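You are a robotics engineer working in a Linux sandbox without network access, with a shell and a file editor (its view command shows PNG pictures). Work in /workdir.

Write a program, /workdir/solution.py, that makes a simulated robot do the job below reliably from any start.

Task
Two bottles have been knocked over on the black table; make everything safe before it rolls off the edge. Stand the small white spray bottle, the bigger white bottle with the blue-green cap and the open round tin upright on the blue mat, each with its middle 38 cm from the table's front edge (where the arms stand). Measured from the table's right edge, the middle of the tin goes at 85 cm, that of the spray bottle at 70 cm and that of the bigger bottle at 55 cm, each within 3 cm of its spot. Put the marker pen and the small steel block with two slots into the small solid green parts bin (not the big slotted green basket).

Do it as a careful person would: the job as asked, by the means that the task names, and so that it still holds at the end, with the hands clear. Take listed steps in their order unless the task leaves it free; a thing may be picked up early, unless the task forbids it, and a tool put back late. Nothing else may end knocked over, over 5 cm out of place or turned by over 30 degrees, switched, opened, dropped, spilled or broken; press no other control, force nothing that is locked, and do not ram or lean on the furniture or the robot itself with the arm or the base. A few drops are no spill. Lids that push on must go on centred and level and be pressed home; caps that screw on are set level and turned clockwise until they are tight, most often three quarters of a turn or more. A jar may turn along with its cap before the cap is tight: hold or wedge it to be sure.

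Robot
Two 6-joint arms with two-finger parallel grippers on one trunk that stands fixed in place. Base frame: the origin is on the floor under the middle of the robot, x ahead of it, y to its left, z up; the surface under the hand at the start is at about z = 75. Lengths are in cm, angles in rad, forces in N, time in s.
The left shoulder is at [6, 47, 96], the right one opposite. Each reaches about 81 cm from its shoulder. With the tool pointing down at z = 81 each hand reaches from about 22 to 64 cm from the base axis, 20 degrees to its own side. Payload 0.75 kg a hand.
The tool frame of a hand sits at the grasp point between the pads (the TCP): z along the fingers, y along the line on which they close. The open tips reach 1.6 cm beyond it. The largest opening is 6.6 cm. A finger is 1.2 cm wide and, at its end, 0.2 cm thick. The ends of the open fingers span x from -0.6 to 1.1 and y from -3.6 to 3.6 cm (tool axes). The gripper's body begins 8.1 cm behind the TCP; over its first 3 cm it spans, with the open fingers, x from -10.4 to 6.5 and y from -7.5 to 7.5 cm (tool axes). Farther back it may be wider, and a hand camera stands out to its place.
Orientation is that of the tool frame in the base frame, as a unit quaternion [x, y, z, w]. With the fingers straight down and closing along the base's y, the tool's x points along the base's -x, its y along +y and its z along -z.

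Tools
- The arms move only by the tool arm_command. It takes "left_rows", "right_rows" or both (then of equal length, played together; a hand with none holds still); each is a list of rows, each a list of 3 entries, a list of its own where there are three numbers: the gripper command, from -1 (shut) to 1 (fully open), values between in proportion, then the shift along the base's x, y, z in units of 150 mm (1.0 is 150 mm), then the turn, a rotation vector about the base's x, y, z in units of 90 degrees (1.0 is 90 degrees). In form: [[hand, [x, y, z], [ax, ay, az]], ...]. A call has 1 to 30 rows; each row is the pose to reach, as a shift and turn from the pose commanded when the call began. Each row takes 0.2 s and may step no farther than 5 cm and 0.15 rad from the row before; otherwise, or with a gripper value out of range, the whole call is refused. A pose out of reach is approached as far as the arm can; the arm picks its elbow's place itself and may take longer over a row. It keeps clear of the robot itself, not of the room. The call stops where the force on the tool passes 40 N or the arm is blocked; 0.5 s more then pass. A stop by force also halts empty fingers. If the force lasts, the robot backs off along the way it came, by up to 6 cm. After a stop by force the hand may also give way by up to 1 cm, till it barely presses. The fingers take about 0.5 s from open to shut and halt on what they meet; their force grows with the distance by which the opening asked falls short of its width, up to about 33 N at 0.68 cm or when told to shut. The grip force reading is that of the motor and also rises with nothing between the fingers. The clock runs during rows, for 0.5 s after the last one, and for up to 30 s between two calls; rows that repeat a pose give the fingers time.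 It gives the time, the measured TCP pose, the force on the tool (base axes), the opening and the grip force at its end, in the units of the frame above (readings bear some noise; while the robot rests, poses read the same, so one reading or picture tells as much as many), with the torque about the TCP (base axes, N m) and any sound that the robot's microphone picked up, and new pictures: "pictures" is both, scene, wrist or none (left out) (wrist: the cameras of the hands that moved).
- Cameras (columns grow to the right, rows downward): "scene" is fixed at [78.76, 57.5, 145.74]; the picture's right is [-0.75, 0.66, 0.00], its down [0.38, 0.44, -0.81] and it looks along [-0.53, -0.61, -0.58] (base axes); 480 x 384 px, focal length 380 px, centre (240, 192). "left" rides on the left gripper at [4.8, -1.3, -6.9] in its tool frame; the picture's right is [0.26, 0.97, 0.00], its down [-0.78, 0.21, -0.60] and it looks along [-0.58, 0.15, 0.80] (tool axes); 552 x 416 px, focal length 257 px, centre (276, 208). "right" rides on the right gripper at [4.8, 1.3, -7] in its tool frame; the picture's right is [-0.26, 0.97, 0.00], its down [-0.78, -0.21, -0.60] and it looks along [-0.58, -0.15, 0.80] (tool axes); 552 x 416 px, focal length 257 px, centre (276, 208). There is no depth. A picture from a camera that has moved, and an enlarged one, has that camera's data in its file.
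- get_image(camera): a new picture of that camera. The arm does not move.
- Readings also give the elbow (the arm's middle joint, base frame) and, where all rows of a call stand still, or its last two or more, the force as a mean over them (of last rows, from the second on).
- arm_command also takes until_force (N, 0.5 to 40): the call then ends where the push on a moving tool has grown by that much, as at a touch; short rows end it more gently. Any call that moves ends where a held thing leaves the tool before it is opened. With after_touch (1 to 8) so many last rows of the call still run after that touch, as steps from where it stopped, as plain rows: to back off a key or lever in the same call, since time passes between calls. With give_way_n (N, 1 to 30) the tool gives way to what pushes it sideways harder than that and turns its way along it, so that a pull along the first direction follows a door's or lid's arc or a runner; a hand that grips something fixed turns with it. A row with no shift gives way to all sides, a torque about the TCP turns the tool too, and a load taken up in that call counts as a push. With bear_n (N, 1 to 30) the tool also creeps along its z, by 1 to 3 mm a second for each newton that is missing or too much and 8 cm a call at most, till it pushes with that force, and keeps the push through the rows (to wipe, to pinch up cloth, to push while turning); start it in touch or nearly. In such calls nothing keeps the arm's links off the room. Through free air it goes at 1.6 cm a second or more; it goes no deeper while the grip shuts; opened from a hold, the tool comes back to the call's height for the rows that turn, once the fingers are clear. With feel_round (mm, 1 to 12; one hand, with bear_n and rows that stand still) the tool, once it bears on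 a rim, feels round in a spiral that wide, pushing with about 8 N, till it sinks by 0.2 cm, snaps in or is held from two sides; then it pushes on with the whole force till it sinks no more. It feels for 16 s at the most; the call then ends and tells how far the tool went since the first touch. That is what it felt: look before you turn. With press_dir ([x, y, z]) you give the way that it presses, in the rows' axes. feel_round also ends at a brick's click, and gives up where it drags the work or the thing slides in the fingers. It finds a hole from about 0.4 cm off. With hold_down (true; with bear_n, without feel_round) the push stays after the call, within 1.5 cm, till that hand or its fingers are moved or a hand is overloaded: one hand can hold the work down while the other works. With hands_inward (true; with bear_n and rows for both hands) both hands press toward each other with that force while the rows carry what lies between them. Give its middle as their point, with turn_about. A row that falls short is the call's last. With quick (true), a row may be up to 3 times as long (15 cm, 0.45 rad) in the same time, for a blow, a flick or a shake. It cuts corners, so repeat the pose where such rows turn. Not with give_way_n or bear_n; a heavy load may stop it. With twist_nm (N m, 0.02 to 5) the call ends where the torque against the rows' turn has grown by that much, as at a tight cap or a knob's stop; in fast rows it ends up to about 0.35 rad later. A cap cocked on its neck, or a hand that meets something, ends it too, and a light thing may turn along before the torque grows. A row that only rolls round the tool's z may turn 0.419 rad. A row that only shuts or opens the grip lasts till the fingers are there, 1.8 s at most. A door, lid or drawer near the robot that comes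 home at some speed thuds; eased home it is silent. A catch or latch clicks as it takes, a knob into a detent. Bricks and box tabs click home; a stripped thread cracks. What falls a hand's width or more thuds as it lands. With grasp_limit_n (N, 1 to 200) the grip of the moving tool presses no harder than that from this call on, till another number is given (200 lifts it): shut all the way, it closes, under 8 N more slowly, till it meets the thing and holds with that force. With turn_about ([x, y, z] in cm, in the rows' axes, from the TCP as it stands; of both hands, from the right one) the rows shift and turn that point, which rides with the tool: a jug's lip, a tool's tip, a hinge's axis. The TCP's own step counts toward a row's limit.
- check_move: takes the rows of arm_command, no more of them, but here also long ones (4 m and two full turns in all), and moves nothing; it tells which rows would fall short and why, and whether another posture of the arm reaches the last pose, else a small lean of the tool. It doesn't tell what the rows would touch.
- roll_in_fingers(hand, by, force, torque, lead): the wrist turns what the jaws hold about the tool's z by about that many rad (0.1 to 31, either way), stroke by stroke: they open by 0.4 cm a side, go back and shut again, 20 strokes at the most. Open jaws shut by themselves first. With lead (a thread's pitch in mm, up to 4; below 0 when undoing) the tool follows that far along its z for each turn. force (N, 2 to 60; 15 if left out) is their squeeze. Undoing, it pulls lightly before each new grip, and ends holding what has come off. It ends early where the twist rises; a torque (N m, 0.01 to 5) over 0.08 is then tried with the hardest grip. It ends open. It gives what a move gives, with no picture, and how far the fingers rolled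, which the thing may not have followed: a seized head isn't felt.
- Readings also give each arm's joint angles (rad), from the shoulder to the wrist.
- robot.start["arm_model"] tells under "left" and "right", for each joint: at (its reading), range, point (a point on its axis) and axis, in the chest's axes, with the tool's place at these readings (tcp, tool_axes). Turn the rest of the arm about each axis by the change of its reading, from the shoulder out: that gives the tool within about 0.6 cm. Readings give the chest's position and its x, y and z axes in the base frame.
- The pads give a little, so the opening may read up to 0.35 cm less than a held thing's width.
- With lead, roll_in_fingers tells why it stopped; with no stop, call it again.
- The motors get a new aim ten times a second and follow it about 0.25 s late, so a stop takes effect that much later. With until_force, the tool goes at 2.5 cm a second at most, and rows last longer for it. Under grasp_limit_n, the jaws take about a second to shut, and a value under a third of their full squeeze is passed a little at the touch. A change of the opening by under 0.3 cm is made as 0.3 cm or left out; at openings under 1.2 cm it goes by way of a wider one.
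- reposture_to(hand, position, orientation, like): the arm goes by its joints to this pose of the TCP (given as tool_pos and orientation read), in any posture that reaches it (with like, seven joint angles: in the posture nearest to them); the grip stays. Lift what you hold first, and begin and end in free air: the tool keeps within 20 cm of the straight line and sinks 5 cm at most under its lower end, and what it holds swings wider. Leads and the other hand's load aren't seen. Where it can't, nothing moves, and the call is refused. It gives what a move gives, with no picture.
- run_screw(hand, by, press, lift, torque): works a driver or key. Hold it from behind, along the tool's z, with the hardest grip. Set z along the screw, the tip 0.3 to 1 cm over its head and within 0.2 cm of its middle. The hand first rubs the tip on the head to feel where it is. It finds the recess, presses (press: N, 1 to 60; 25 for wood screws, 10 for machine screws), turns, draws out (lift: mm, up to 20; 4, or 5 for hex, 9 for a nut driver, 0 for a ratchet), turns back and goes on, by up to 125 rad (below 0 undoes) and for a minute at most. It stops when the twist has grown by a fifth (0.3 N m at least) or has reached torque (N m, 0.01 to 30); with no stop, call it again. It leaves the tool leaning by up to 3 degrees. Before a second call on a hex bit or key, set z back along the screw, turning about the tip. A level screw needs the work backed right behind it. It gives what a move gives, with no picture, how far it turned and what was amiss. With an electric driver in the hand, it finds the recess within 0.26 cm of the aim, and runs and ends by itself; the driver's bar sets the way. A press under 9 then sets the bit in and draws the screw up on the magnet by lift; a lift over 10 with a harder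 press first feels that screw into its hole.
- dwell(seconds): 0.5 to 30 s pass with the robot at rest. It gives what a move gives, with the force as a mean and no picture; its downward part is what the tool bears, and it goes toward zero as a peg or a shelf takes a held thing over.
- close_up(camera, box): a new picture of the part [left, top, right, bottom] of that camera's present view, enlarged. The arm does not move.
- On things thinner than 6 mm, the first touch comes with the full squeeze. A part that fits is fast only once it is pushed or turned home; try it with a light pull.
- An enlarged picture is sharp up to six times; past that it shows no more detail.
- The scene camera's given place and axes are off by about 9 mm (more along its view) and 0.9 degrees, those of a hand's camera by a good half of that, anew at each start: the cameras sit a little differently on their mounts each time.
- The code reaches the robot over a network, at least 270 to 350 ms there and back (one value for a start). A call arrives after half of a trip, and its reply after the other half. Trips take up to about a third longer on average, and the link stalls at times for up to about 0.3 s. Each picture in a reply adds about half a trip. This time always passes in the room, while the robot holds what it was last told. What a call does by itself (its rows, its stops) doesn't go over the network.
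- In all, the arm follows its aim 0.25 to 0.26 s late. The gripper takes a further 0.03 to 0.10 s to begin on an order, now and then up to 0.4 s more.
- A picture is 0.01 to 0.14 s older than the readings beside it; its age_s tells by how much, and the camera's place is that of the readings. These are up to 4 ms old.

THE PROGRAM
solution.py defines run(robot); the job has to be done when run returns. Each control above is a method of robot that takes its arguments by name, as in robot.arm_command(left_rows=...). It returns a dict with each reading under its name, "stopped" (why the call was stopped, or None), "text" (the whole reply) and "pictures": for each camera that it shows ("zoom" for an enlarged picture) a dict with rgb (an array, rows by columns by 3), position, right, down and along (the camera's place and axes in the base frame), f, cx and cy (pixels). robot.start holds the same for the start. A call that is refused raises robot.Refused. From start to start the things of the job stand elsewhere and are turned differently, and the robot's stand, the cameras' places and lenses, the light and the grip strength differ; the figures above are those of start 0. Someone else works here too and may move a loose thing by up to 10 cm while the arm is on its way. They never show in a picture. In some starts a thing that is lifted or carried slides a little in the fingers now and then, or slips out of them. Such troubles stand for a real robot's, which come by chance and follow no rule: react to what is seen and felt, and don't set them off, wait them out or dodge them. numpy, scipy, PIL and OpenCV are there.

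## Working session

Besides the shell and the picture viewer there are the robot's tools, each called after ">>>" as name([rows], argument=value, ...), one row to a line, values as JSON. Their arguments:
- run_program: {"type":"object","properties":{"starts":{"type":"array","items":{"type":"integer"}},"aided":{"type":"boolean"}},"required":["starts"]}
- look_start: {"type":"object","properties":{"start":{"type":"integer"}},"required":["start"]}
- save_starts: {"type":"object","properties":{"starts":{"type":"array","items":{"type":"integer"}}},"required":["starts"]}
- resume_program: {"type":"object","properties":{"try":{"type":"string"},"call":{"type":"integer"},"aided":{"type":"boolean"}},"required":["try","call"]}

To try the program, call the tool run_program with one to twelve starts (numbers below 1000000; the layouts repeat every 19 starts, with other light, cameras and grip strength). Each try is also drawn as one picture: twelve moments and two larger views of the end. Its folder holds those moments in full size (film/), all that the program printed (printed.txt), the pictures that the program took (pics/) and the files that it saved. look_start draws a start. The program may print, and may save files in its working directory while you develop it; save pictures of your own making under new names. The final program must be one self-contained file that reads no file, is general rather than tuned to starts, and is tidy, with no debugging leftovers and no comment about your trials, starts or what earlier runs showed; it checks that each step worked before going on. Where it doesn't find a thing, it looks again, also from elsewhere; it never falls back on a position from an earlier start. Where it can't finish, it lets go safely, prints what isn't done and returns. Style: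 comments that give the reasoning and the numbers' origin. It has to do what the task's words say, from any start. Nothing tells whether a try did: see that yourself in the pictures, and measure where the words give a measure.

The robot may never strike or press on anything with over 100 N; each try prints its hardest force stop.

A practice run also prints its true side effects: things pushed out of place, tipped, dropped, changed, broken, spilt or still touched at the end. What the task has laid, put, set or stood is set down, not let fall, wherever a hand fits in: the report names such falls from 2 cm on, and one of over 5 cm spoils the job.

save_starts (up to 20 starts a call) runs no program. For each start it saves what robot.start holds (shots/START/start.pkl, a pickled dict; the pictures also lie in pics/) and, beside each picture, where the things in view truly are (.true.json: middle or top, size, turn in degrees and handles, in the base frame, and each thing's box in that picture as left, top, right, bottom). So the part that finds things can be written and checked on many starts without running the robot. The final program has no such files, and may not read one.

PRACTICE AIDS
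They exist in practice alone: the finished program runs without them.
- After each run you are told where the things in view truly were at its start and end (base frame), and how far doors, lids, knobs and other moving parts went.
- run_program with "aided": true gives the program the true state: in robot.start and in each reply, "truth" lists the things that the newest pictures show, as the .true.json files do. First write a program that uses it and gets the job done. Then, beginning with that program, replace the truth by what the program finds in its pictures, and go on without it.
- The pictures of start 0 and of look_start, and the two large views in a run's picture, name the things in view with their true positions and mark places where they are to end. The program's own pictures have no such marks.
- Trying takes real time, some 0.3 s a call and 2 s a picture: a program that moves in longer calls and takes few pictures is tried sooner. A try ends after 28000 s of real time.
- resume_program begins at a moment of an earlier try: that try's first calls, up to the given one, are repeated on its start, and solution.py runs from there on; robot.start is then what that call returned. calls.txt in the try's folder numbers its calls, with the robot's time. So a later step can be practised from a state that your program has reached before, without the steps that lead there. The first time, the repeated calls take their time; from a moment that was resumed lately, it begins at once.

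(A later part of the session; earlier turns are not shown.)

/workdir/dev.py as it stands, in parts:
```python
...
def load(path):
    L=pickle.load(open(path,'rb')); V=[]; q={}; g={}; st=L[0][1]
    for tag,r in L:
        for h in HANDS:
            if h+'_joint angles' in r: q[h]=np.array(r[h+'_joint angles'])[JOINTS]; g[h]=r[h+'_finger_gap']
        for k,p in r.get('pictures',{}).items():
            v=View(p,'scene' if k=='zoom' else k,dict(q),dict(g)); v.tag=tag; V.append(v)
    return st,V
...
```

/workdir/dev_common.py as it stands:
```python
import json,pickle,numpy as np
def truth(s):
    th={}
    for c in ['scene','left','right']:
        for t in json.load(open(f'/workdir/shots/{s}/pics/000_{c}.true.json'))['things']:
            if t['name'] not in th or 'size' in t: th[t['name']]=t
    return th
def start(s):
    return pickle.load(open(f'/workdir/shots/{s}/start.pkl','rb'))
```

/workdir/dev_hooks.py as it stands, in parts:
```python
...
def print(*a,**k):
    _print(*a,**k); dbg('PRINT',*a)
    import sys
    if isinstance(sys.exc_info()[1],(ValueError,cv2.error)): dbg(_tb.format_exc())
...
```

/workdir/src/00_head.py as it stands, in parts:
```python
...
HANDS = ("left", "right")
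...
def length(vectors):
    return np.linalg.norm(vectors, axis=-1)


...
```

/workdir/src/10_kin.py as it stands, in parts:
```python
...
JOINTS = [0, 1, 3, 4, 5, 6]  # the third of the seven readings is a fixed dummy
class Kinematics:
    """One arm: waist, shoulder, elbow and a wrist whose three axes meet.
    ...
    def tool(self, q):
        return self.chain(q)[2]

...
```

>>> run_program(starts=[101,102,103,104,105,107,108,111,113,114,117,118])

```text
start 101: the program ran to its end; ended at 350 s after 214 calls; force stops 0; side effects: none; picture: runs/019_start101/film.png
truly, at the start (base frame, cm): white spray bottle middle [37.0, 5.4, 80.4], turned -90.0 degrees; blue mat top [59.0, 5.0, 75.0], turned -90.0 degrees; refill bottle middle [46.6, -23.9, 77.9], turned 45.0 degrees; cream tin middle [32.7, 14.8, 78.3], turned 151.0 degrees; gauge block middle [35.6, -9.4, 76.0], turned 133.0 degrees; green spare bin middle [27.2, -44.9, 78.7], turned 137.0 degrees; marker pen middle [36.4, 1.4, 75.9], turned -12.0 degrees; spray button middle [37.0, 5.4, 87.8], slid to -0.0 (shut 0.0, open 0.5); spray head middle [37.0, 5.4, 81.3], turned -90.0 degrees; counter key middle [47.9, -34.0, 80.8], slid to -0.0 (shut 0.0, open 0.6); reset knob middle [47.7, -36.9, 78.0], turned to -0.0 degrees (shut 0.0, open 360.0); parts scale tare button middle [46.4, -57.3, 76.9], slid to -0.0 (shut 0.0, open 0.2); tally counter middle [47.5, -34.0, 77.3], turned -90.0 degrees; parts scale middle [55.0, -51.8, 75.9], turned -90.0 degrees; refill cap middle [51.9, -29.2, 77.9], turned 45.0 degrees
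truly, at the end (base frame, cm): white spray bottle middle [56.1, 8.7, 80.4], turned -44.0 degrees; blue mat top [59.0, 5.0, 75.0], turned -90.0 degrees; refill bottle middle [56.5, -6.4, 82.9], turned 25.0 degrees; cream tin middle [56.3, 23.5, 78.3], turned 174.0 degrees; gauge block middle [27.0, -43.2, 77.6], turned 137.0 degrees; green spare bin middle [27.1, -44.9, 78.7], turned 137.0 degrees; marker pen middle [27.6, -44.8, 76.3], turned -134.0 degrees; parts scale tare button middle [46.4, -57.3, 76.9], slid to -0.0 (shut 0.0, open 0.2); parts scale middle [55.0, -51.8, 75.9], turned -90.0 degrees; counter key middle [47.9, -34.0, 80.8], slid to -0.0 (shut 0.0, open 0.6); reset knob middle [47.7, -36.9, 78.0], turned to -0.0 degrees (shut 0.0, open 360.0)
truly, parts that move: spray button slides from 0 (shut) to 5 (open) mm: -0 at the start, -0 to -0 on the way, -0 at the end; counter key slides from 0 (shut) to 6 (open) mm: -0 at the start, -0 to -0 on the way, -0 at the end; reset knob turns from 0 (shut) to 360 (open) degrees: -0 at the start, -0 to -0 on the way, -0 at the end; parts scale tare button slides from 0 (shut) to 2 (open) mm: -0 at the start, -0 to -0 on the way, -0 at the end
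The steel block is not where it was.
All five things are in their places.

start 102: the program ran to its end; ended at 469 s after 279 calls; force stops 3, the hardest at 40 N; side effects: none; picture: runs/019_start102/film.png
truly, at the start (base frame, cm): white spray bottle middle [42.0, 5.4, 80.4], turned -90.0 degrees; blue mat top [64.0, 5.0, 75.0], turned -90.0 degrees; refill bottle middle [44.0, -13.2, 82.9], turned -90.0 degrees; cream tin middle [39.3, 14.1, 78.3], turned 90.0 degrees; gauge block middle [31.7, -8.7, 76.0], turned -84.0 degrees; green spare bin middle [32.9, -41.1, 78.7], turned 165.0 degrees; marker pen middle [40.7, 1.9, 75.9], turned -15.0 degrees; refill cap middle [44.0, -13.2, 90.4], turned -90.0 degrees; spray button middle [42.0, 5.4, 87.8], slid to -0.0 (shut 0.0, open 0.5); spray head middle [42.0, 5.4, 81.3], turned -90.0 degrees
truly, at the end (base frame, cm): white spray bottle middle [61.6, 8.8, 80.4], turned -120.0 degrees; blue mat top [64.0, 5.0, 75.0], turned -90.0 degrees; refill bottle middle [61.2, -5.8, 82.9], turned -106.0 degrees; cream tin middle [61.1, 24.1, 78.3], turned 114.0 degrees; gauge block middle [31.4, -39.4, 77.5], turned 166.0 degrees; green spare bin middle [32.4, -41.1, 78.7], turned 166.0 degrees; marker pen middle [33.0, -40.6, 76.3], turned -103.0 degrees; parts scale tare button middle [51.4, -57.3, 76.9], slid to -0.0 (shut 0.0, open 0.2)
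truly, parts that move: spray button slides from 0 (shut) to 5 (open) mm: -0 at the start, -0 to -0 on the way, -0 at the end; parts scale tare button slides from 0 (shut) to 2 (open) mm: -0 at the start, -0 to -0 on the way, -0 at the end; counter key slides from 0 (shut) to 6 (open) mm: -0 at the start, -0 to -0 on the way, -0 at the end; reset knob turns from 0 (shut) to 360 (open) degrees: -0 at the start, -0 to -0 on the way, -0 at the end
Trouble: the right arm stopped: stopped in row 4 (right hand): the force on the tool passed its limit at 40 N (the readings are from after the stop); the commanded pose is now the measured one.
More trouble: a straight move is out of the right arm's range.
Trouble: the right arm stopped: stopped in row 3 (right hand): the force on the tool passed its limit at 40 N (the readings are from after the stop); the commanded pose is now the measured one.
More trouble: a straight move is out of the right arm's range.
Trouble: the right arm stopped: stopped in row 3 (right hand): the force on the tool passed its limit at 40 N (the readings are from after the stop); the commanded pose is now the measured one.
More trouble: a straight move is out of the right arm's range.
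The steel block is not where it was.
All five things are in their places.

start 103: the program ran to its end; ended at 392 s after 227 calls; force stops 0; side effects: none; picture: runs/019_start103/film.png
truly, at the start (base frame, cm): white spray bottle middle [37.0, 10.4, 80.4], turned -90.0 degrees; blue mat top [59.0, 10.0, 75.0], turned -90.0 degrees; refill bottle middle [39.0, -8.2, 82.9], turned -90.0 degrees; cream tin middle [30.6, 41.8, 78.3], turned 169.0 degrees; gauge block middle [31.7, -7.0, 76.0], turned -74.0 degrees; green spare bin middle [29.8, -40.6, 78.7], turned -168.0 degrees; marker pen middle [37.9, 17.5, 75.9], turned -13.0 degrees; refill cap middle [39.0, -8.2, 90.4], turned -90.0 degrees; spray button middle [37.0, 10.4, 87.8], slid to -0.0 (shut 0.0, open 0.5); spray head middle [37.0, 10.4, 81.3], turned -90.0 degrees; counter key middle [47.9, -29.0, 80.8], slid to -0.0 (shut 0.0, open 0.6)
truly, at the end (base frame, cm): white spray bottle middle [56.4, 13.3, 80.4], turned -61.0 degrees; blue mat top [59.0, 10.0, 75.0], turned -90.0 degrees; refill bottle middle [56.3, -1.3, 82.9], turned -89.0 degrees; cream tin middle [56.3, 29.0, 78.3], turned 147.0 degrees; gauge block middle [31.3, -39.3, 77.5], turned -166.0 degrees; green spare bin middle [30.2, -40.5, 78.7], turned -168.0 degrees; marker pen middle [29.1, -40.3, 76.3], turned -76.0 degrees; parts scale tare button middle [46.4, -52.3, 76.9], slid to -0.0 (shut 0.0, open 0.2)
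truly, parts that move: spray button slides from 0 (shut) to 5 (open) mm: -0 at the start, -0 to -0 on the way, -0 at the end; counter key slides from 0 (shut) to 6 (open) mm: -0 at the start, -0 to -0 on the way, -0 at the end; parts scale tare button slides from 0 (shut) to 2 (open) mm: -0 at the start, -0 to -0 on the way, -0 at the end; reset knob turns from 0 (shut) to 360 (open) degrees: -0 at the start, -0 to -0 on the way, -0 at the end
All five things are in their places.

start 104: the program ran to its end; ended at 443 s after 262 calls; force stops 0; side effects: none; picture: runs/019_start104/film.png
truly, at the start (base frame, cm): white spray bottle middle [46.1, 4.8, 77.2], turned -90.0 degrees; blue mat top [59.0, 5.0, 75.0], turned -90.0 degrees; refill bottle middle [39.0, -13.2, 82.9], turned -90.0 degrees; cream tin middle [29.9, 25.3, 78.3], turned 167.0 degrees; gauge block middle [32.7, -7.4, 76.0], turned 32.0 degrees; green spare bin middle [29.9, -26.3, 78.7], turned 57.0 degrees; marker pen middle [38.0, 7.4, 76.0], turned -78.0 degrees; refill cap middle [39.0, -13.2, 90.4], turned -90.0 degrees; spray head middle [47.1, 4.8, 77.2], turned -90.0 degrees; counter key middle [47.9, -34.0, 80.8], slid to -0.0 (shut 0.0, open 0.6); spray button middle [53.5, 4.8, 77.2], slid to -0.0 (shut 0.0, open 0.5)
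truly, at the end (base frame, cm): white spray bottle middle [56.3, 8.7, 80.4], turned -66.0 degrees; blue mat top [59.0, 5.0, 75.0], turned -90.0 degrees; refill bottle middle [56.6, -6.4, 82.9], turned -149.0 degrees; cream tin middle [56.4, 23.5, 78.3], turned 173.0 degrees; gauge block middle [30.5, -25.0, 77.6], turned 56.0 degrees; green spare bin middle [30.0, -26.2, 78.7], turned 57.0 degrees; marker pen middle [30.0, -26.7, 76.4], turned -32.0 degrees; parts scale tare button middle [46.4, -57.3, 76.9], slid to -0.0 (shut 0.0, open 0.2); parts scale middle [55.0, -51.8, 75.9], turned -90.0 degrees; counter key middle [47.9, -34.0, 80.8], slid to -0.0 (shut 0.0, open 0.6)
truly, parts that move: counter key slides from 0 (shut) to 6 (open) mm: -0 at the start, -0 to -0 on the way, -0 at the end; spray button slides from 0 (shut) to 5 (open) mm: -0 at the start, -0 to -0 on the way, -0 at the end; parts scale tare button slides from 0 (shut) to 2 (open) mm: -0 at the start, -0 to -0 on the way, -0 at the end; reset knob turns from 0 (shut) to 360 (open) degrees: -0 at the start, -0 to -0 on the way, -0 at the end
Trouble: the left arm stopped: stopped in row 5 (left hand): the held thing left the tool; the commanded pose is now the measured one.
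All five things are in their places.

start 105: the program ran to its end; ended at 340 s after 194 calls; force stops 0; side effects: none; picture: runs/019_start105/film.png
truly, at the start (base frame, cm): white spray bottle middle [46.7, 9.9, 77.2], turned 96.0 degrees; blue mat top [64.0, 5.0, 75.0], turned -90.0 degrees; refill bottle middle [44.0, -13.2, 82.9], turned -90.0 degrees; cream tin middle [38.4, 30.6, 78.3], turned 152.0 degrees; gauge block middle [37.0, -3.4, 76.0], turned -174.0 degrees; green spare bin middle [30.7, -45.6, 78.7], turned -133.0 degrees; marker pen middle [39.6, 7.5, 75.8], turned -99.0 degrees; refill cap middle [44.0, -13.2, 90.4], turned -90.0 degrees; spray head middle [47.6, 10.0, 77.2], turned 96.0 degrees; spray button middle [54.0, 10.7, 77.2], slid to -0.0 (shut 0.0, open 0.5)
truly, at the end (base frame, cm): white spray bottle middle [61.6, 8.5, 80.4], turned 157.0 degrees; blue mat top [64.0, 5.0, 75.0], turned -90.0 degrees; refill bottle middle [61.3, -6.1, 82.9], turned -120.0 degrees; cream tin middle [61.2, 24.0, 78.3], turned 144.0 degrees; gauge block middle [32.1, -45.1, 77.4], turned 46.0 degrees; green spare bin middle [30.7, -45.6, 78.7], turned -133.0 degrees; marker pen middle [29.7, -47.0, 76.2], turned -50.0 degrees; parts scale tare button middle [51.4, -57.3, 76.9], slid to -0.0 (shut 0.0, open 0.2)
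truly, parts that move: spray button slides from 0 (shut) to 5 (open) mm: -0 at the start, -0 to -0 on the way, -0 at the end; parts scale tare button slides from 0 (shut) to 2 (open) mm: -0 at the start, -0 to -0 on the way, -0 at the end; counter key slides from 0 (shut) to 6 (open) mm: -0 at the start, -0 to -0 on the way, -0 at the end; reset knob turns from 0 (shut) to 360 (open) degrees: -0 at the start, -0 to -0 on the way, -0 at the end
All five things are in their places.

start 107: the program ran to its end; ended at 451 s after 180 calls; force stops 0; side effects: none; picture: runs/019_start107/film.png
truly, at the start (base frame, cm): white spray bottle middle [42.0, 0.4, 80.4], turned -90.0 degrees; blue mat top [64.0, 0.0, 75.0], turned -90.0 degrees; refill bottle middle [44.0, -18.2, 82.9], turned -90.0 degrees; cream tin middle [37.5, 12.8, 78.3], turned 118.0 degrees; gauge block middle [50.8, -6.2, 76.0], turned -83.0 degrees; green spare bin middle [33.6, -29.9, 78.7], turned 178.0 degrees; marker pen middle [43.6, 5.0, 75.9], turned -175.0 degrees; refill cap middle [44.0, -18.2, 90.4], turned -90.0 degrees; spray button middle [42.0, 0.4, 87.8], slid to -0.0 (shut 0.0, open 0.5); spray head middle [42.0, 0.4, 81.3], turned -90.0 degrees
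truly, at the end (base frame, cm): white spray bottle middle [62.0, 4.3, 80.4], turned -103.0 degrees; refill bottle middle [44.0, -18.2, 82.9], turned -90.0 degrees; cream tin middle [61.0, 19.0, 78.3], turned 127.0 degrees; gauge block middle [57.1, -7.5, 76.0], turned -81.0 degrees; green spare bin middle [33.6, -29.9, 78.8], turned 178.0 degrees; marker pen middle [33.6, -29.5, 76.3], turned -94.0 degrees; parts scale tare button middle [51.4, -62.3, 76.9], slid to -0.0 (shut 0.0, open 0.2); counter key middle [52.9, -39.0, 80.8], slid to -0.0 (shut 0.0, open 0.6)
truly, parts that move: spray button slides from 0 (shut) to 5 (open) mm: -0 at the start, -0 to -0 on the way, -0 at the end; parts scale tare button slides from 0 (shut) to 2 (open) mm: -0 at the start, -0 to -0 on the way, -0 at the end; counter key slides from 0 (shut) to 6 (open) mm: -0 at the start, -0 to -0 on the way, -0 at the end; reset knob turns from 0 (shut) to 360 (open) degrees: -0 at the start, -0 to -0 on the way, -0 at the end
The steel block is not where it was.
Not done: the bigger bottle is not in its place.
Not done: the steel block is not in its place.

start 108: the program ran to its end; ended at 418 s after 256 calls; force stops 0; side effects: none; picture: runs/019_start108/film.png
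truly, at the start (base frame, cm): white spray bottle middle [42.0, 30.6, 80.4], turned -89.0 degrees; blue mat top [64.0, 30.0, 75.0], turned -90.0 degrees; refill bottle middle [44.1, 11.7, 82.9], turned -90.0 degrees; cream tin middle [39.3, 53.9, 78.3], turned -62.0 degrees; gauge block middle [30.3, 13.5, 76.0], turned -148.0 degrees; green spare bin middle [29.8, -21.1, 78.7], turned -164.0 degrees; marker pen middle [39.0, 13.5, 75.9], turned -116.0 degrees; spray button middle [42.0, 30.6, 87.8], slid to -0.0 (shut 0.0, open 0.5); spray head middle [42.0, 30.6, 81.3], turned -89.0 degrees; refill cap middle [44.1, 11.7, 90.4], turned -90.0 degrees
truly, at the end (base frame, cm): white spray bottle middle [61.6, 33.5, 80.4], turned -59.0 degrees; blue mat top [64.0, 30.0, 75.0], turned -90.0 degrees; refill bottle middle [61.1, 18.7, 82.9], turned -60.0 degrees; cream tin middle [61.3, 49.0, 78.3], turned -70.0 degrees; gauge block middle [31.0, -20.6, 77.8], turned -165.0 degrees; green spare bin middle [29.7, -21.1, 78.7], turned -165.0 degrees; marker pen middle [29.7, -20.8, 76.3], turned -76.0 degrees
truly, parts that move: spray button slides from 0 (shut) to 5 (open) mm: -0 at the start, -0 to -0 on the way, -0 at the end; counter key slides from 0 (shut) to 6 (open) mm: -0 at the start, -0 to -0 on the way, -0 at the end; reset knob turns from 0 (shut) to 360 (open) degrees: -0 at the start, -0 to -0 on the way, -0 at the end; parts scale tare button slides from 0 (shut) to 2 (open) mm: -0 at the start, -0 to -0 on the way, -0 at the end
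The tin is not where it was.
All five things are in their places.

start 111: the program ran to its end; ended at 350 s after 204 calls; force stops 0; side effects: none; picture: runs/019_start111/film.png
truly, at the start (base frame, cm): white spray bottle middle [37.2, 9.1, 77.1], turned -52.0 degrees; blue mat top [54.0, 5.0, 75.0], turned -90.0 degrees; refill bottle middle [34.0, -13.2, 82.9], turned -90.0 degrees; cream tin middle [28.1, 26.9, 78.3], turned -109.0 degrees; gauge block middle [41.4, -11.3, 76.0], turned -147.0 degrees; green spare bin middle [26.9, -36.0, 78.7], turned -9.0 degrees; marker pen middle [29.7, -0.5, 75.8], turned 134.0 degrees; refill cap middle [34.0, -13.2, 90.4], turned -90.0 degrees; spray head middle [38.0, 9.7, 77.1], turned -52.0 degrees; spray button middle [43.1, 13.7, 77.1], slid to -0.0 (shut 0.0, open 0.5); counter key middle [42.9, -34.0, 80.8], slid to -0.0 (shut 0.0, open 0.6); tally counter middle [42.5, -34.0, 77.3], turned -90.0 degrees
truly, at the end (base frame, cm): white spray bottle middle [51.8, 8.7, 80.4], turned -90.0 degrees; blue mat top [54.0, 5.0, 75.0], turned -90.0 degrees; refill bottle middle [51.5, -6.3, 82.9], turned -73.0 degrees; cream tin middle [51.5, 23.6, 78.3], turned -118.0 degrees; gauge block middle [25.7, -34.9, 77.6], turned 172.0 degrees; green spare bin middle [26.9, -36.0, 78.7], turned -9.0 degrees; marker pen middle [27.3, -36.2, 76.2], turned 79.0 degrees; parts scale tare button middle [41.4, -57.3, 76.9], slid to -0.0 (shut 0.0, open 0.2); parts scale middle [50.0, -51.8, 75.9], turned -90.0 degrees; counter key middle [42.9, -34.0, 80.8], slid to -0.0 (shut 0.0, open 0.6); reset knob middle [42.7, -36.9, 78.0], turned to -0.0 degrees (shut 0.0, open 360.0); tally counter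 middle [42.5, -34.0, 77.3], turned -90.0 degrees
truly, parts that move: spray button slides from 0 (shut) to 5 (open) mm: -0 at the start, -0 to -0 on the way, -0 at the end; counter key slides from 0 (shut) to 6 (open) mm: -0 at the start, -0 to -0 on the way, -0 at the end; parts scale tare button slides from 0 (shut) to 2 (open) mm: -0 at the start, -0 to -0 on the way, -0 at the end; reset knob turns from 0 (shut) to 360 (open) degrees: -0 at the start, -0 to -0 on the way, -0 at the end
The tin is not where it was.
All five things are in their places.

start 113: the program ran to its end; ended at 336 s after 185 calls; force stops 0; side effects: none; picture: runs/019_start113/film.png
truly, at the start (base frame, cm): white spray bottle middle [30.6, 9.2, 77.2], turned 171.0 degrees; blue mat top [54.0, 0.0, 75.0], turned -90.0 degrees; refill bottle middle [34.0, -18.2, 82.9], turned -90.0 degrees; cream tin middle [24.7, 10.0, 78.3], turned 110.0 degrees; gauge block middle [31.6, -7.0, 76.0], turned 65.0 degrees; green spare bin middle [28.3, -26.3, 78.7], turned 72.0 degrees; marker pen middle [32.0, -1.0, 75.8], turned 0.0 degrees; refill cap middle [34.0, -18.2, 90.4], turned -90.0 degrees; spray head middle [30.7, 10.2, 77.2], turned 171.0 degrees; spray button middle [31.7, 16.5, 77.2], slid to -0.0 (shut 0.0, open 0.5); counter key middle [42.9, -39.0, 80.8], slid to -0.0 (shut 0.0, open 0.6)
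truly, at the end (base frame, cm): white spray bottle middle [51.6, 3.7, 80.4], turned 92.0 degrees; blue mat top [54.0, 0.0, 75.0], turned -90.0 degrees; refill bottle middle [51.3, -11.6, 82.9], turned -105.0 degrees; cream tin middle [51.5, 18.7, 78.3], turned 138.0 degrees; gauge block middle [28.5, -24.9, 77.7], turned 72.0 degrees; green spare bin middle [28.3, -26.3, 78.7], turned 72.0 degrees; marker pen middle [28.9, -26.7, 76.2], turned -19.0 degrees; parts scale tare button middle [41.4, -62.3, 76.9], slid to -0.0 (shut 0.0, open 0.2); counter key middle [42.9, -39.0, 80.8], slid to -0.0 (shut 0.0, open 0.6); reset knob middle [42.7, -41.9, 78.0], turned to -0.0 degrees (shut 0.0, open 360.0); parts scale middle [50.0, -56.8, 75.9], turned -90.0 degrees; tally counter middle [42.5, -39.0, 77.3], turned -90.0 degrees
truly, parts that move: spray button slides from 0 (shut) to 5 (open) mm: -0 at the start, -0 to -0 on the way, -0 at the end; counter key slides from 0 (shut) to 6 (open) mm: -0 at the start, -0 to -0 on the way, -0 at the end; parts scale tare button slides from 0 (shut) to 2 (open) mm: -0 at the start, -0 to -0 on the way, -0 at the end; reset knob turns from 0 (shut) to 360 (open) degrees: -0 at the start, -0 to -0 on the way, -0 at the end
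All five things are in their places.

start 114: the program ran to its end; ended at 406 s after 232 calls; force stops 0; side effects: none; picture: runs/019_start114/film.png
truly, at the start (base frame, cm): white spray bottle middle [45.6, -1.7, 77.1], turned -103.0 degrees; blue mat top [59.0, 0.0, 75.0], turned -90.0 degrees; refill bottle middle [39.0, -18.2, 82.9], turned -90.0 degrees; cream tin middle [33.2, 27.0, 78.3], turned 172.0 degrees; gauge block middle [24.7, -11.9, 76.0], turned 51.0 degrees; green spare bin middle [29.6, -30.5, 78.7], turned 61.0 degrees; marker pen middle [26.7, -1.8, 75.8], turned 92.0 degrees; refill cap middle [39.0, -18.2, 90.4], turned -90.0 degrees; counter key middle [47.9, -39.0, 80.8], slid to -0.0 (shut 0.0, open 0.6); spray head middle [46.5, -1.9, 77.1], turned -103.0 degrees; spray button middle [52.8, -3.3, 77.1], slid to -0.0 (shut 0.0, open 0.5); tally counter middle [47.5, -39.0, 77.3], turned -90.0 degrees
truly, at the end (base frame, cm): white spray bottle middle [56.5, 3.5, 80.4], turned -76.0 degrees; blue mat top [59.0, 0.0, 75.0], turned -90.0 degrees; refill bottle middle [56.1, -10.9, 82.9], turned -136.0 degrees; cream tin middle [56.5, 18.7, 78.3], turned -178.0 degrees; gauge block middle [31.6, -29.6, 77.6], turned 63.0 degrees; green spare bin middle [29.8, -30.1, 78.7], turned 61.0 degrees; marker pen middle [30.0, -30.6, 76.2], turned -31.0 degrees; parts scale tare button middle [46.4, -62.3, 76.9], slid to -0.0 (shut 0.0, open 0.2); counter key middle [47.9, -39.0, 80.8], slid to -0.0 (shut 0.0, open 0.6); reset knob middle [47.7, -41.9, 78.0], turned to -0.0 degrees (shut 0.0, open 360.0); parts scale middle [55.0, -56.8, 75.9], turned -90.0 degrees; tally counter middle [47.5, -39.0, 77.3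], turned -90.0 degrees
truly, parts that move: counter key slides from 0 (shut) to 6 (open) mm: -0 at the start, -0 to -0 on the way, -0 at the end; spray button slides from 0 (shut) to 5 (open) mm: -0 at the start, -0 to -0 on the way, -0 at the end; parts scale tare button slides from 0 (shut) to 2 (open) mm: -0 at the start, -0 to -0 on the way, -0 at the end; reset knob turns from 0 (shut) to 360 (open) degrees: -0 at the start, -0 to -0 on the way, -0 at the end
All five things are in their places.

start 117: the program ran to its end; ended at 327 s after 190 calls; force stops 0; side effects: none; picture: runs/019_start117/film.png
truly, at the start (base frame, cm): white spray bottle middle [38.4, 10.7, 77.2], turned -57.0 degrees; blue mat top [54.0, 5.0, 75.0], turned -90.0 degrees; refill bottle middle [34.0, -13.2, 82.9], turned -90.0 degrees; cream tin middle [28.3, 23.5, 78.3], turned 117.0 degrees; gauge block middle [39.8, -19.7, 76.0], turned -91.0 degrees; green spare bin middle [27.0, -40.2, 78.7], turned -151.0 degrees; marker pen middle [33.8, 2.4, 75.9], turned 124.0 degrees; refill cap middle [34.0, -13.2, 90.4], turned -90.0 degrees; spray head middle [39.2, 11.2, 77.1], turned -57.0 degrees; spray button middle [44.7, 14.7, 77.1], slid to -0.0 (shut 0.0, open 0.5); counter key middle [42.9, -34.0, 80.8], slid to -0.0 (shut 0.0, open 0.6); tally counter middle [42.5, -34.0, 77.3], turned -90.0 degrees
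truly, at the end (base frame, cm): white spray bottle middle [51.3, 8.2, 80.4], turned -121.0 degrees; blue mat top [54.0, 5.0, 75.0], turned -90.0 degrees; refill bottle middle [51.2, -6.4, 82.9], turned -75.0 degrees; cream tin middle [51.2, 23.8, 78.3], turned 121.0 degrees; gauge block middle [28.4, -39.9, 77.6], turned -151.0 degrees; green spare bin middle [27.0, -40.2, 78.7], turned -151.0 degrees; marker pen middle [26.7, -39.6, 76.3], turned 119.0 degrees; parts scale tare button middle [41.4, -57.3, 76.9], slid to -0.0 (shut 0.0, open 0.2); parts scale middle [50.0, -51.8, 75.9], turned -90.0 degrees; reset knob middle [42.7, -36.9, 78.0], turned to -0.0 degrees (shut 0.0, open 360.0); counter key middle [42.9, -34.0, 80.8], slid to -0.0 (shut 0.0, open 0.6)
truly, parts that move: spray button slides from 0 (shut) to 5 (open) mm: -0 at the start, -0 to -0 on the way, -0 at the end; counter key slides from 0 (shut) to 6 (open) mm: -0 at the start, -0 to -0 on the way, -0 at the end; parts scale tare button slides from 0 (shut) to 2 (open) mm: -0 at the start, -0 to -0 on the way, -0 at the end; reset knob turns from 0 (shut) to 360 (open) degrees: -0 at the start, -0 to -0 on the way, -0 at the end
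All five things are in their places.

start 118: the program ran to its end; ended at 360 s after 210 calls; force stops 0; side effects: none; picture: runs/019_start118/film.png
truly, at the start (base frame, cm): white spray bottle middle [37.0, 5.4, 80.4], turned -90.0 degrees; blue mat top [59.0, 5.0, 75.0], turned -90.0 degrees; refill bottle middle [39.0, -13.2, 82.9], turned -90.0 degrees; cream tin middle [31.5, 30.3, 78.3], turned 59.0 degrees; gauge block middle [37.3, -3.3, 76.0], turned -91.0 degrees; green spare bin middle [31.8, -36.2, 78.7], turned 107.0 degrees; marker pen middle [39.1, 12.5, 75.9], turned -177.0 degrees; refill cap middle [39.0, -13.2, 90.4], turned -90.0 degrees; spray button middle [37.0, 5.4, 87.8], slid to -0.0 (shut 0.0, open 0.5); spray head middle [37.0, 5.4, 81.3], turned -90.0 degrees
truly, at the end (base frame, cm): white spray bottle middle [56.4, 8.7, 80.4], turned -61.0 degrees; refill bottle middle [56.2, -6.3, 82.9], turned -150.0 degrees; cream tin middle [56.1, 23.2, 78.3], turned 68.0 degrees; gauge block middle [32.3, -35.0, 77.3], turned -75.0 degrees; green spare bin middle [31.8, -36.2, 78.7], turned 107.0 degrees; marker pen middle [32.5, -38.2, 76.3], turned -168.0 degrees; parts scale tare button middle [46.4, -57.3, 76.9], slid to -0.0 (shut 0.0, open 0.2); parts scale middle [55.0, -51.8, 75.9], turned -90.0 degrees; reset knob middle [47.7, -36.9, 78.0], turned to -0.0 degrees (shut 0.0, open 360.0); counter key middle [47.9, -34.0, 80.8], slid to -0.0 (shut 0.0, open 0.6)
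truly, parts that move: spray button slides from 0 (shut) to 5 (open) mm: -0 at the start, -0 to -0 on the way, -0 at the end; parts scale tare button slides from 0 (shut) to 2 (open) mm: -0 at the start, -0 to -0 on the way, -0 at the end; counter key slides from 0 (shut) to 6 (open) mm: -0 at the start, -0 to -0 on the way, -0 at the end; reset knob turns from 0 (shut) to 360 (open) degrees: -0 at the start, -0 to -0 on the way, -0 at the end
All five things are in their places.
```

```bash
cd /workdir && grep -h "MOVE\|PRINT\|NOTE\|search" runs/019_start107/dbg.txt | cut -c1-170; echo; grep -h "MOVE\|PRINT\|NOTE" runs/019_start102/dbg.txt | cut -c1-150; grep -n -m1 -B22 -A12 STOPPED runs/019_start102/dbg.txt | cut -c1-180
```

```text
  86.4     search spray bottle 22 0.88/312[41.8  0.5 81.9] 0.47/368[51.1 -9.7 77.2] 0.40/417[50.1 -3.5 77.2]
  86.4     search bigger bottle 22 0.85/486[ 43.8 -18.   83.1] 0.38/507[ 43.3 -21.2  77.9] 0.34/529[ 43.1 -23.4  77.9]
  86.4     search tin 22 0.85/635[37.3 12.9 78.3] 0.32/394[52.9 18.2 78.7] 0.11/251[81.6 21.7 78.6]
  86.4     search parts bin 22 0.78/1429[ 33.5 -29.8  78.8] 0.53/719[63.6 37.  78.8] 0.40/458[66.1 56.1 78.8]
  86.4 NOTE spray bottle [41.79  0.53 81.9 ] upright placed False [60.99  4.02]
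  86.4 NOTE bigger bottle [ 43.81 -17.97  83.1 ] upright placed False [ 61.02 -10.98]
  86.4 NOTE tin [37.28 12.9  78.3 ] upright placed False [60.96 19.02]
  86.4 NOTE parts bin [ 33.49 -29.84  78.75] upright placed False None
  86.4     search marker pen 22 0.74/413[43.5  4.9 75.9] 0.58/413[47.4  5.4 75.9] 0.51/310[ 76.7 -32.1  75.8]
  86.4     search steel block 22 0.84/336[50.6 -6.  76. ] 0.43/85[ 42.8 -18.5  76. ] 0.30/132[41.6 -0.1 76. ]
  86.4 NOTE steel block [50.56 -5.97 76.  ] upright placed False None
  86.4 NOTE marker pen [43.51  4.94 75.85] lying placed False None
  86.4 MOVE spray bottle [41.79  0.53 81.9 ] upright left cost 0.6 t60 open 6.6 stop None
 156.9 NOTE spray bottle [61.57  4.19 81.9 ] upright placed True [60.99  4.02]
 156.9 MOVE steel block [50.56 -5.97 76.  ] upright right cost 2.2 t20 open 6.2 stop [31.  -3.1 76. ]
 175.7 PRINT The steel block is not where it was.
 189.9     search steel block 4 0.88/207[56.9 -7.2 76. ] 0.36/26[ 44.2 -18.3  76. ] 0.31/30[ 43.2 -17.9  76. ]
 189.9 NOTE steel block [56.91 -7.22 76.  ] upright placed False None
 189.9 MOVE tin [37.28 12.9  78.3 ] upright left cost 0.7 t10 open 2.5 stop None
 263.2 NOTE tin [60.75 19.   78.3 ] upright placed True [60.96 19.02]
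 263.2 MOVE marker pen [43.51  4.94 75.85] lying left cost 2.0 t90 open 3.9 stop [31.   -0.1  75.85]
 334.1 NOTE marker pen [30.98 -0.26 75.85] lying placed False None
 334.1 MOVE marker pen [30.98 -0.26 75.85] lying right cost 0.9 t90 open 3.9 stop None
 413.9     search marker pen 1 0.83/63[ 33.5 -29.3  76.4] 0.80/54[ 33.8 -25.4  76.4]
 413.9 NOTE marker pen [ 33.5  -29.34  76.44] lying placed True None
 450.8 PRINT Not done: the bigger bottle is not in its place.
 450.8 PRINT Not done: the steel block is not in its place.

  84.6 NOTE tin [38.9  13.62 78.3 ] upright placed False [60.86 23.39]
  84.6 NOTE spray bottle [41.52  4.96 81.9 ] upright placed False [60.71  8.39]
  84.6 NOTE bigger bottle [ 43.31 -13.54  83.1 ] upright placed False [60.56 -6.61]
  84.6 NOTE parts bin [ 32.11 -41.33  78.75] upright placed False None
  84.6 NOTE steel block [31.13 -8.96 76.  ] upright placed False None
  84.6 NOTE marker pen [40.14  1.65 75.85] lying placed False None
  84.6 MOVE spray bottle [41.52  4.96 81.9 ] upright left cost 0.6 t50 open 6.6 stop None
 151.8 NOTE spray bottle [61.27  8.07 81.9 ] upright placed True [60.71  8.39]
 151.8 MOVE bigger bottle [ 43.31 -13.54  83.1 ] upright right cost 0.6 t70 open 6.6 stop None
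 196.8 NOTE bigger bottle [61.15 -6.39 83.1 ] upright placed True [60.56 -6.61]
 196.8 MOVE tin [38.9  13.62 78.3 ] upright left cost 0.5 t0 open 2.5 stop None
 238.4 NOTE tin [60.95 23.17 78.3 ] upright placed True [60.86 23.39]
 238.4 MOVE marker pen [40.14  1.65 75.85] lying right cost 3.1 t90 open 3.9 stop None
 255.5 PRINT Trouble: the right arm stopped: stopped in row 4 (right hand): the force on the tool passed its limit at 40 N (the readings are from afte
 255.5 PRINT More trouble: a straight move is out of the right arm's range.
 258.4 PRINT Trouble: the right arm stopped: stopped in row 3 (right hand): the force on the tool passed its limit at 40 N (the readings are from afte
 258.4 PRINT More trouble: a straight move is out of the right arm's range.
 261.3 PRINT Trouble: the right arm stopped: stopped in row 3 (right hand): the force on the tool passed its limit at 40 N (the readings are from afte
 261.3 PRINT More trouble: a straight move is out of the right arm's range.
 347.2 NOTE marker pen [40.22  1.62 75.85] lying placed False None
 347.2 MOVE marker pen [40.22  1.62 75.85] lying right cost 3.2 t90 open 3.9 stop None
 398.4 NOTE marker pen [ 31.68 -40.55  76.32] lying placed True None
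 398.4 MOVE steel block [31.13 -8.96 76.  ] upright right cost 0.9 t0 open 6.2 stop None
 413.1 PRINT The steel block is not where it was.
 422.8 NOTE steel block [39.28 -7.61 76.  ] upright placed False None
 422.8 MOVE steel block [39.28 -7.61 76.  ] upright right cost 1.0 t0 open 6.2 stop None
 464.1 NOTE steel block [ 30.26 -39.76  77.48] upright placed True None
 468.4 PRINT All five things are in their places.
203- 231.8       l 1 at [58.02 25.39 81.33] miss [-0.06  0.08  0.19] gap 0.29 F [-12.1, 3.6, 6.0] cmd [0.32 0.19 0.05] way -+++-- L [ -4   7 -11  -2  11   3]
204- 232.8       l 1 at [58.12 25.27 81.06] miss [ 0.04 -0.04  0.43] gap 0.29 F [-21.3, 8.3, 8.6] cmd [ 0.24  0.31 -0.18] way -+++-- L [ -4   7 -11  -2  11   3]
205- 233.8       l 1 at [58.16 25.23 81.04] miss [ 0.05 -0.04 -0.02] gap 0.29 F [-24.4, 7.5, 4.7] cmd [0.23 0.32 0.27] way -+++-- L [ -4   7 -11  -2  11   3]
206- 233.8 TOUCH at [ 0.09 -0.08  0.09]
207- 235.2       l 2 at [58.17 25.43 80.87] miss [ 0.06  0.16 -0.19] gap 2.5 F [5.3, -2.5, 5.3] cmd [0.22 0.12 0.45] way -+++-- L [ -4   7 -11  -2  11   3]
208- 238.4       l 11 at [58.83 26.03 90.1 ] miss [0.3  0.01 0.26] gap 2.5 F [-10.4, 4.0, -4.9] cmd [0.28 0.16 2.27] way ---+++ L [-4 -3 -9 -2  3 -8]
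209- 238.4   PIC 49 inspect ['left']
210- 238.4     fit  tin left 0.80/84 [ 0.02 -0.13  0.  ] 0 deg
211- 238.4 NOTE tin [60.95 23.17 78.3 ] upright placed True [60.86 23.39]
212- 238.4   PIC 50 watch ['zoom']
213- 238.4     fit  spray bottle scene 0.75/42 [-0.21  0.07 -0.  ] 0 deg
214- 238.4     fit  bigger bottle scene 0.67/54 [-0.47  0.07 -0.  ] 0 deg
215- 238.4     fit  tin scene 0.67/78 [-0.14  0.15 -0.  ] 0 deg
216- 238.4     fit  marker pen scene 0.64/41 [0.05 0.05 0.  ] 0 deg
217- 238.4     fit  steel block scene 0.69/36 [-0.03  0.07  0.  ] 0 deg
218- 238.4     fit  parts bin scene 0.74/172 [-0.28  0.04 -0.  ] 1 deg
219- 238.4 MOVE marker pen [40.14  1.65 75.85] lying right cost 3.1 t90 open 3.9 stop None
220- 244.4       l 18 at [ 25.99  62.23 108.32] miss [-0.01  0.23  0.32] gap 2.5 F [11.7, 6.3, 4.0] cmd [-0.42 -0.18  0.65] way --+-+- L [ -4  -3 -11  -2   3   3]
221- 250.4       r 26 at [36.99  2.69 86.3 ] miss [-0.01  0.18  0.55] gap 6.6 F [-7.3, -11.1, 2.1] cmd [0.11 0.35 0.74] way ++-+-- L [ -1  -2 -10   0  10   0]
222- 251.8       r 2 at [36.95  2.93 86.31] miss [-0.05  0.41  0.55] gap 3.89 F [1.2, 1.8, 2.9] cmd [0.16 0.11 0.73] way ++-+-- L [ -1  -2 -10   0  10   0]
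223- 252.9       r 1 at [36.81  2.47 85.41] miss [-0.2  -0.05 -0.35] gap 3.89 F [2.7, 4.9, 4.7] cmd [0.34 0.01 0.9 ] way -+++-- L [ 0 -3  0 -1  7  3]
224- 253.9       r 1 at [37.15  2.65 86.08] miss [0.15 0.14 0.32] gap 3.89 F [-18.0, -30.2, -2.0] cmd [0.22 0.02 0.74] way -+-+-- L [-1 -4  3 -3  7  5]
225: 255.5 STOPPED stopped in row 4 (right hand): the force on the tool passed its limit at 40 N (the readings are from after the stop); the commanded pose is now the measured one
226- 255.5 TEXT arm_command ['stopped in row 4 (right hand): the force on the tool passed its limit at 40 N (the readings are from after the stop); the commanded pose is now the me
227- 255.5       r 4 at [37.13  2.57 85.41] miss [0. 0. 0.] gap 3.89 F [12.6, 20.0, 2.5] cmd None way --++-- L [-1  0 -3 -1 -4  5]
228- 255.5 PRINT Trouble: the right arm stopped: stopped in row 4 (right hand): the force on the tool passed its limit at 40 N (the readings are from after the stop); the commanded
229- 255.5 PRINT More trouble: a straight move is out of the right arm's range.
230- 255.5   PIC 51 watch ['zoom']
231- 255.5     fit  spray bottle scene 0.77/42 [-0.2   0.07 -0.  ] 0 deg
232- 255.5     fit  bigger bottle scene 0.69/54 [-0.51  0.07 -0.  ] 0 deg
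233- 255.5     fit  tin scene 0.66/78 [-0.15  0.14 -0.  ] 0 deg
234- 255.5     fit  steel block scene 0.70/36 [-0.03  0.06  0.  ] 0 deg
235- 255.5     fit  parts bin scene 0.72/172 [-0.28  0.03 -0.  ] 1 deg
236- 257.1 ANCHOR
237- 258.4 STOPPED stopped in row 3 (right hand): the force on the tool passed its limit at 40 N (the readings are from after the stop); the commanded pose is now the measured one
```

```bash
cd /workdir && cat > t25.py <<'EOF'
from dev import *
D=[]
for f in sorted(glob.glob('runs/01[789]*/log.pkl')):
    c=f.replace('log.pkl','forces.npy')
    if not os.path.exists(c):
        L=pickle.load(open(f,'rb')); K={h:Kinematics(L[0][1],h) for h in HANDS}; d=[]; last={}
        for t,r in L:
            if t!='arm_command': continue
            for h in HANDS:
                q=np.array(r[h+'_joint angles'])[JOINTS]
                if h in last and np.abs(q-last[h]).max()>.003: d.append([q[2]-K[h].crank,q[4],length(r[h+'_force']),bool(r['stopped']) and 'force' in r['stopped'],K[h].tool(q)[2,3]])
                last[h]=q
        np.save(c,d)
    D.append(np.load(c))
D=np.concatenate(D); K=Kinematics(start(0),'left'); print(K.upper,K.fore,K.hand,K.crank,K.shoulder)
e=[0,.2,.25,.3,.35,.4,.5,.6,.7,.8,1,1.3,1.6,3]
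for a,b in zip(e,e[1:]):
    m=(D[:,0]>a)&(D[:,0]<=b)
    if m.any(): print('bend',a,b,m.sum(),np.percentile(D[m,2],[50,90,100]).round(),int(D[m,3].sum()),'wrist dist %.1f'%np.sqrt(K.upper**2+K.fore**2+2*K.upper*K.fore*np.cos(a)))
for a,b in zip(e,e[1:]):
    m=(D[:,1]>a)&(D[:,1]<=b)&(D[:,0]>.7)
    if m.any(): print('wrist',a,b,m.sum(),np.percentile(D[m,2],[50,90,100]).round(),int(D[m,3].sum()))
print(D[D[:,3]>0])
EOF
python t25.py; grep -n -A42 -m1 "257.1 ANCHOR" runs/019_start102/dbg.txt | grep -v "fit \|TEXT" | cut -c1-170 | head -24
```

```text
30.581919495021893 29.995266293200334 19.97120677375306 0.19610923599534857 [ 6. 47. 96.]
bend 0.35 0.4 5 [13. 34. 35.] 0 wrist dist 59.7
bend 0.4 0.5 36 [20. 35. 39.] 3 wrist dist 59.4
bend 0.5 0.6 38 [10. 29. 36.] 0 wrist dist 58.7
bend 0.6 0.7 157 [12. 29. 33.] 0 wrist dist 57.9
bend 0.7 0.8 196 [22. 26. 30.] 0 wrist dist 56.9
bend 0.8 1 548 [11. 22. 26.] 0 wrist dist 55.8
bend 1 1.3 1208 [10. 20. 26.] 0 wrist dist 53.2
bend 1.3 1.6 1291 [11. 17. 21.] 0 wrist dist 48.2
bend 1.6 3 1447 [ 8. 15. 35.] 1 wrist dist 42.2
wrist 0.3 0.35 5 [ 9. 26. 29.] 0
wrist 0.35 0.4 24 [ 9. 24. 35.] 0
wrist 0.4 0.5 324 [10. 20. 34.] 1
wrist 0.5 0.6 388 [ 7. 19. 25.] 0
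wrist 0.6 0.7 236 [ 8. 17. 23.] 0
wrist 0.7 0.8 274 [10. 19. 24.] 0
wrist 0.8 1 1295 [ 9. 17. 26.] 0
wrist 1 1.3 1111 [ 9. 20. 30.] 0
wrist 1.3 1.6 379 [10. 19. 28.] 0
wrist 1.6 3 654 [13. 23. 28.] 0
[[ 2.37  0.41  6.81  1.   76.99]
 [ 0.41  1.48 23.77  1.   85.32]
 [ 0.44  1.46 24.55  1.   86.97]
 [ 0.45  1.45 35.14  1.   89.36]]
236: 257.1 ANCHOR
237- 258.4 STOPPED stopped in row 3 (right hand): the force on the tool passed its limit at 40 N (the readings are from after the stop); the commanded pose is now the mea
239- 258.4       r 10 at [37.28  2.67 87.03] miss [0. 0. 0.] gap 3.89 F [-12.8, -20.9, -1.4] cmd None way --++-- L [-1  0 -3 -1 -4  5]
240- 258.4 PRINT Trouble: the right arm stopped: stopped in row 3 (right hand): the force on the tool passed its limit at 40 N (the readings are from after the stop); the
241- 258.4 PRINT More trouble: a straight move is out of the right arm's range.
242- 258.4   PIC 52 watch ['zoom']
248- 260.0 ANCHOR
249- 261.3 STOPPED stopped in row 3 (right hand): the force on the tool passed its limit at 40 N (the readings are from after the stop); the commanded pose is now the mea
251- 261.3       r 30 at [37.44  2.93 89.38] miss [0. 0. 0.] gap 3.89 F [-17.1, -30.3, -4.9] cmd None way --+-++ L [-1  0 -3  6  0 -1]
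252- 261.3 PRINT Trouble: the right arm stopped: stopped in row 3 (right hand): the force on the tool passed its limit at 40 N (the readings are from after the stop); the
253- 261.3 PRINT More trouble: a straight move is out of the right arm's range.
254- 261.3   PIC 53 watch ['zoom']
260- 262.9 ANCHOR
261- 269.3       r 28 at [ 29.37 -64.26 106.05] miss [ 0.38 -0.26  0.05] gap 3.89 F [13.5, -7.0, 4.2] cmd [-0.7   0.39  0.8 ] way --+-++ L [-1  0 -3  6  0 -1]
262- 270.8       r 2 at [ 29.21 -64.22 106.04] miss [ 0.22 -0.23  0.03] gap 6.6 F [12.2, -8.3, 1.8] cmd [-0.53  0.36  0.82] way --+-++ L [-1  0 -3  6  0 -1]
263- 270.8   PIC 54 locate ['right']
264- 274.7       r 13 at [ 25.36 -26.08 107.89] miss [ 0.37 -0.07 -0.11] gap 6.6 F [10.4, 10.1, 8.0] cmd [-0.46  0.03  0.92] way +-++-+ L [-3  0 -3 -1 -4 -1]
265- 274.7   PIC 55 locate ['right']
266- 277.3       r 6 at [ 26.98  -8.27 107.8 ] miss [-0.02 -0.26 -0.2 ] gap 6.6 F [-8.6, -18.4, -10.0] cmd [-0.17  0.04  0.88] way ++--++ L [ -3 -11  15   6   0  -1]
267- 277.3   PIC 56 locate ['right']
268- 281.9       r 17 at [ 44.93 -10.3  106.13] miss [-0.06 -0.3   0.13] gap 6.6 F [-10.4, -9.5, -3.3] cmd [0.17 0.16 0.83] way -+-+-+ L [ -1 -11  15  -1  -4  -1]
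269- 281.9   PIC 57 locate ['right']
270- 286.0       r 13 at [ 53.42 -10.12 100.88] miss [ 0.43 -0.12  0.88] gap 6.6 F [-1.3, 1.2, 5.0] cmd [-0.16 -0.06  0.31] way -+++-- L [ -1 -11  -3  -1  -4   5]
271- 286.0   PIC 58 locate ['right']
```

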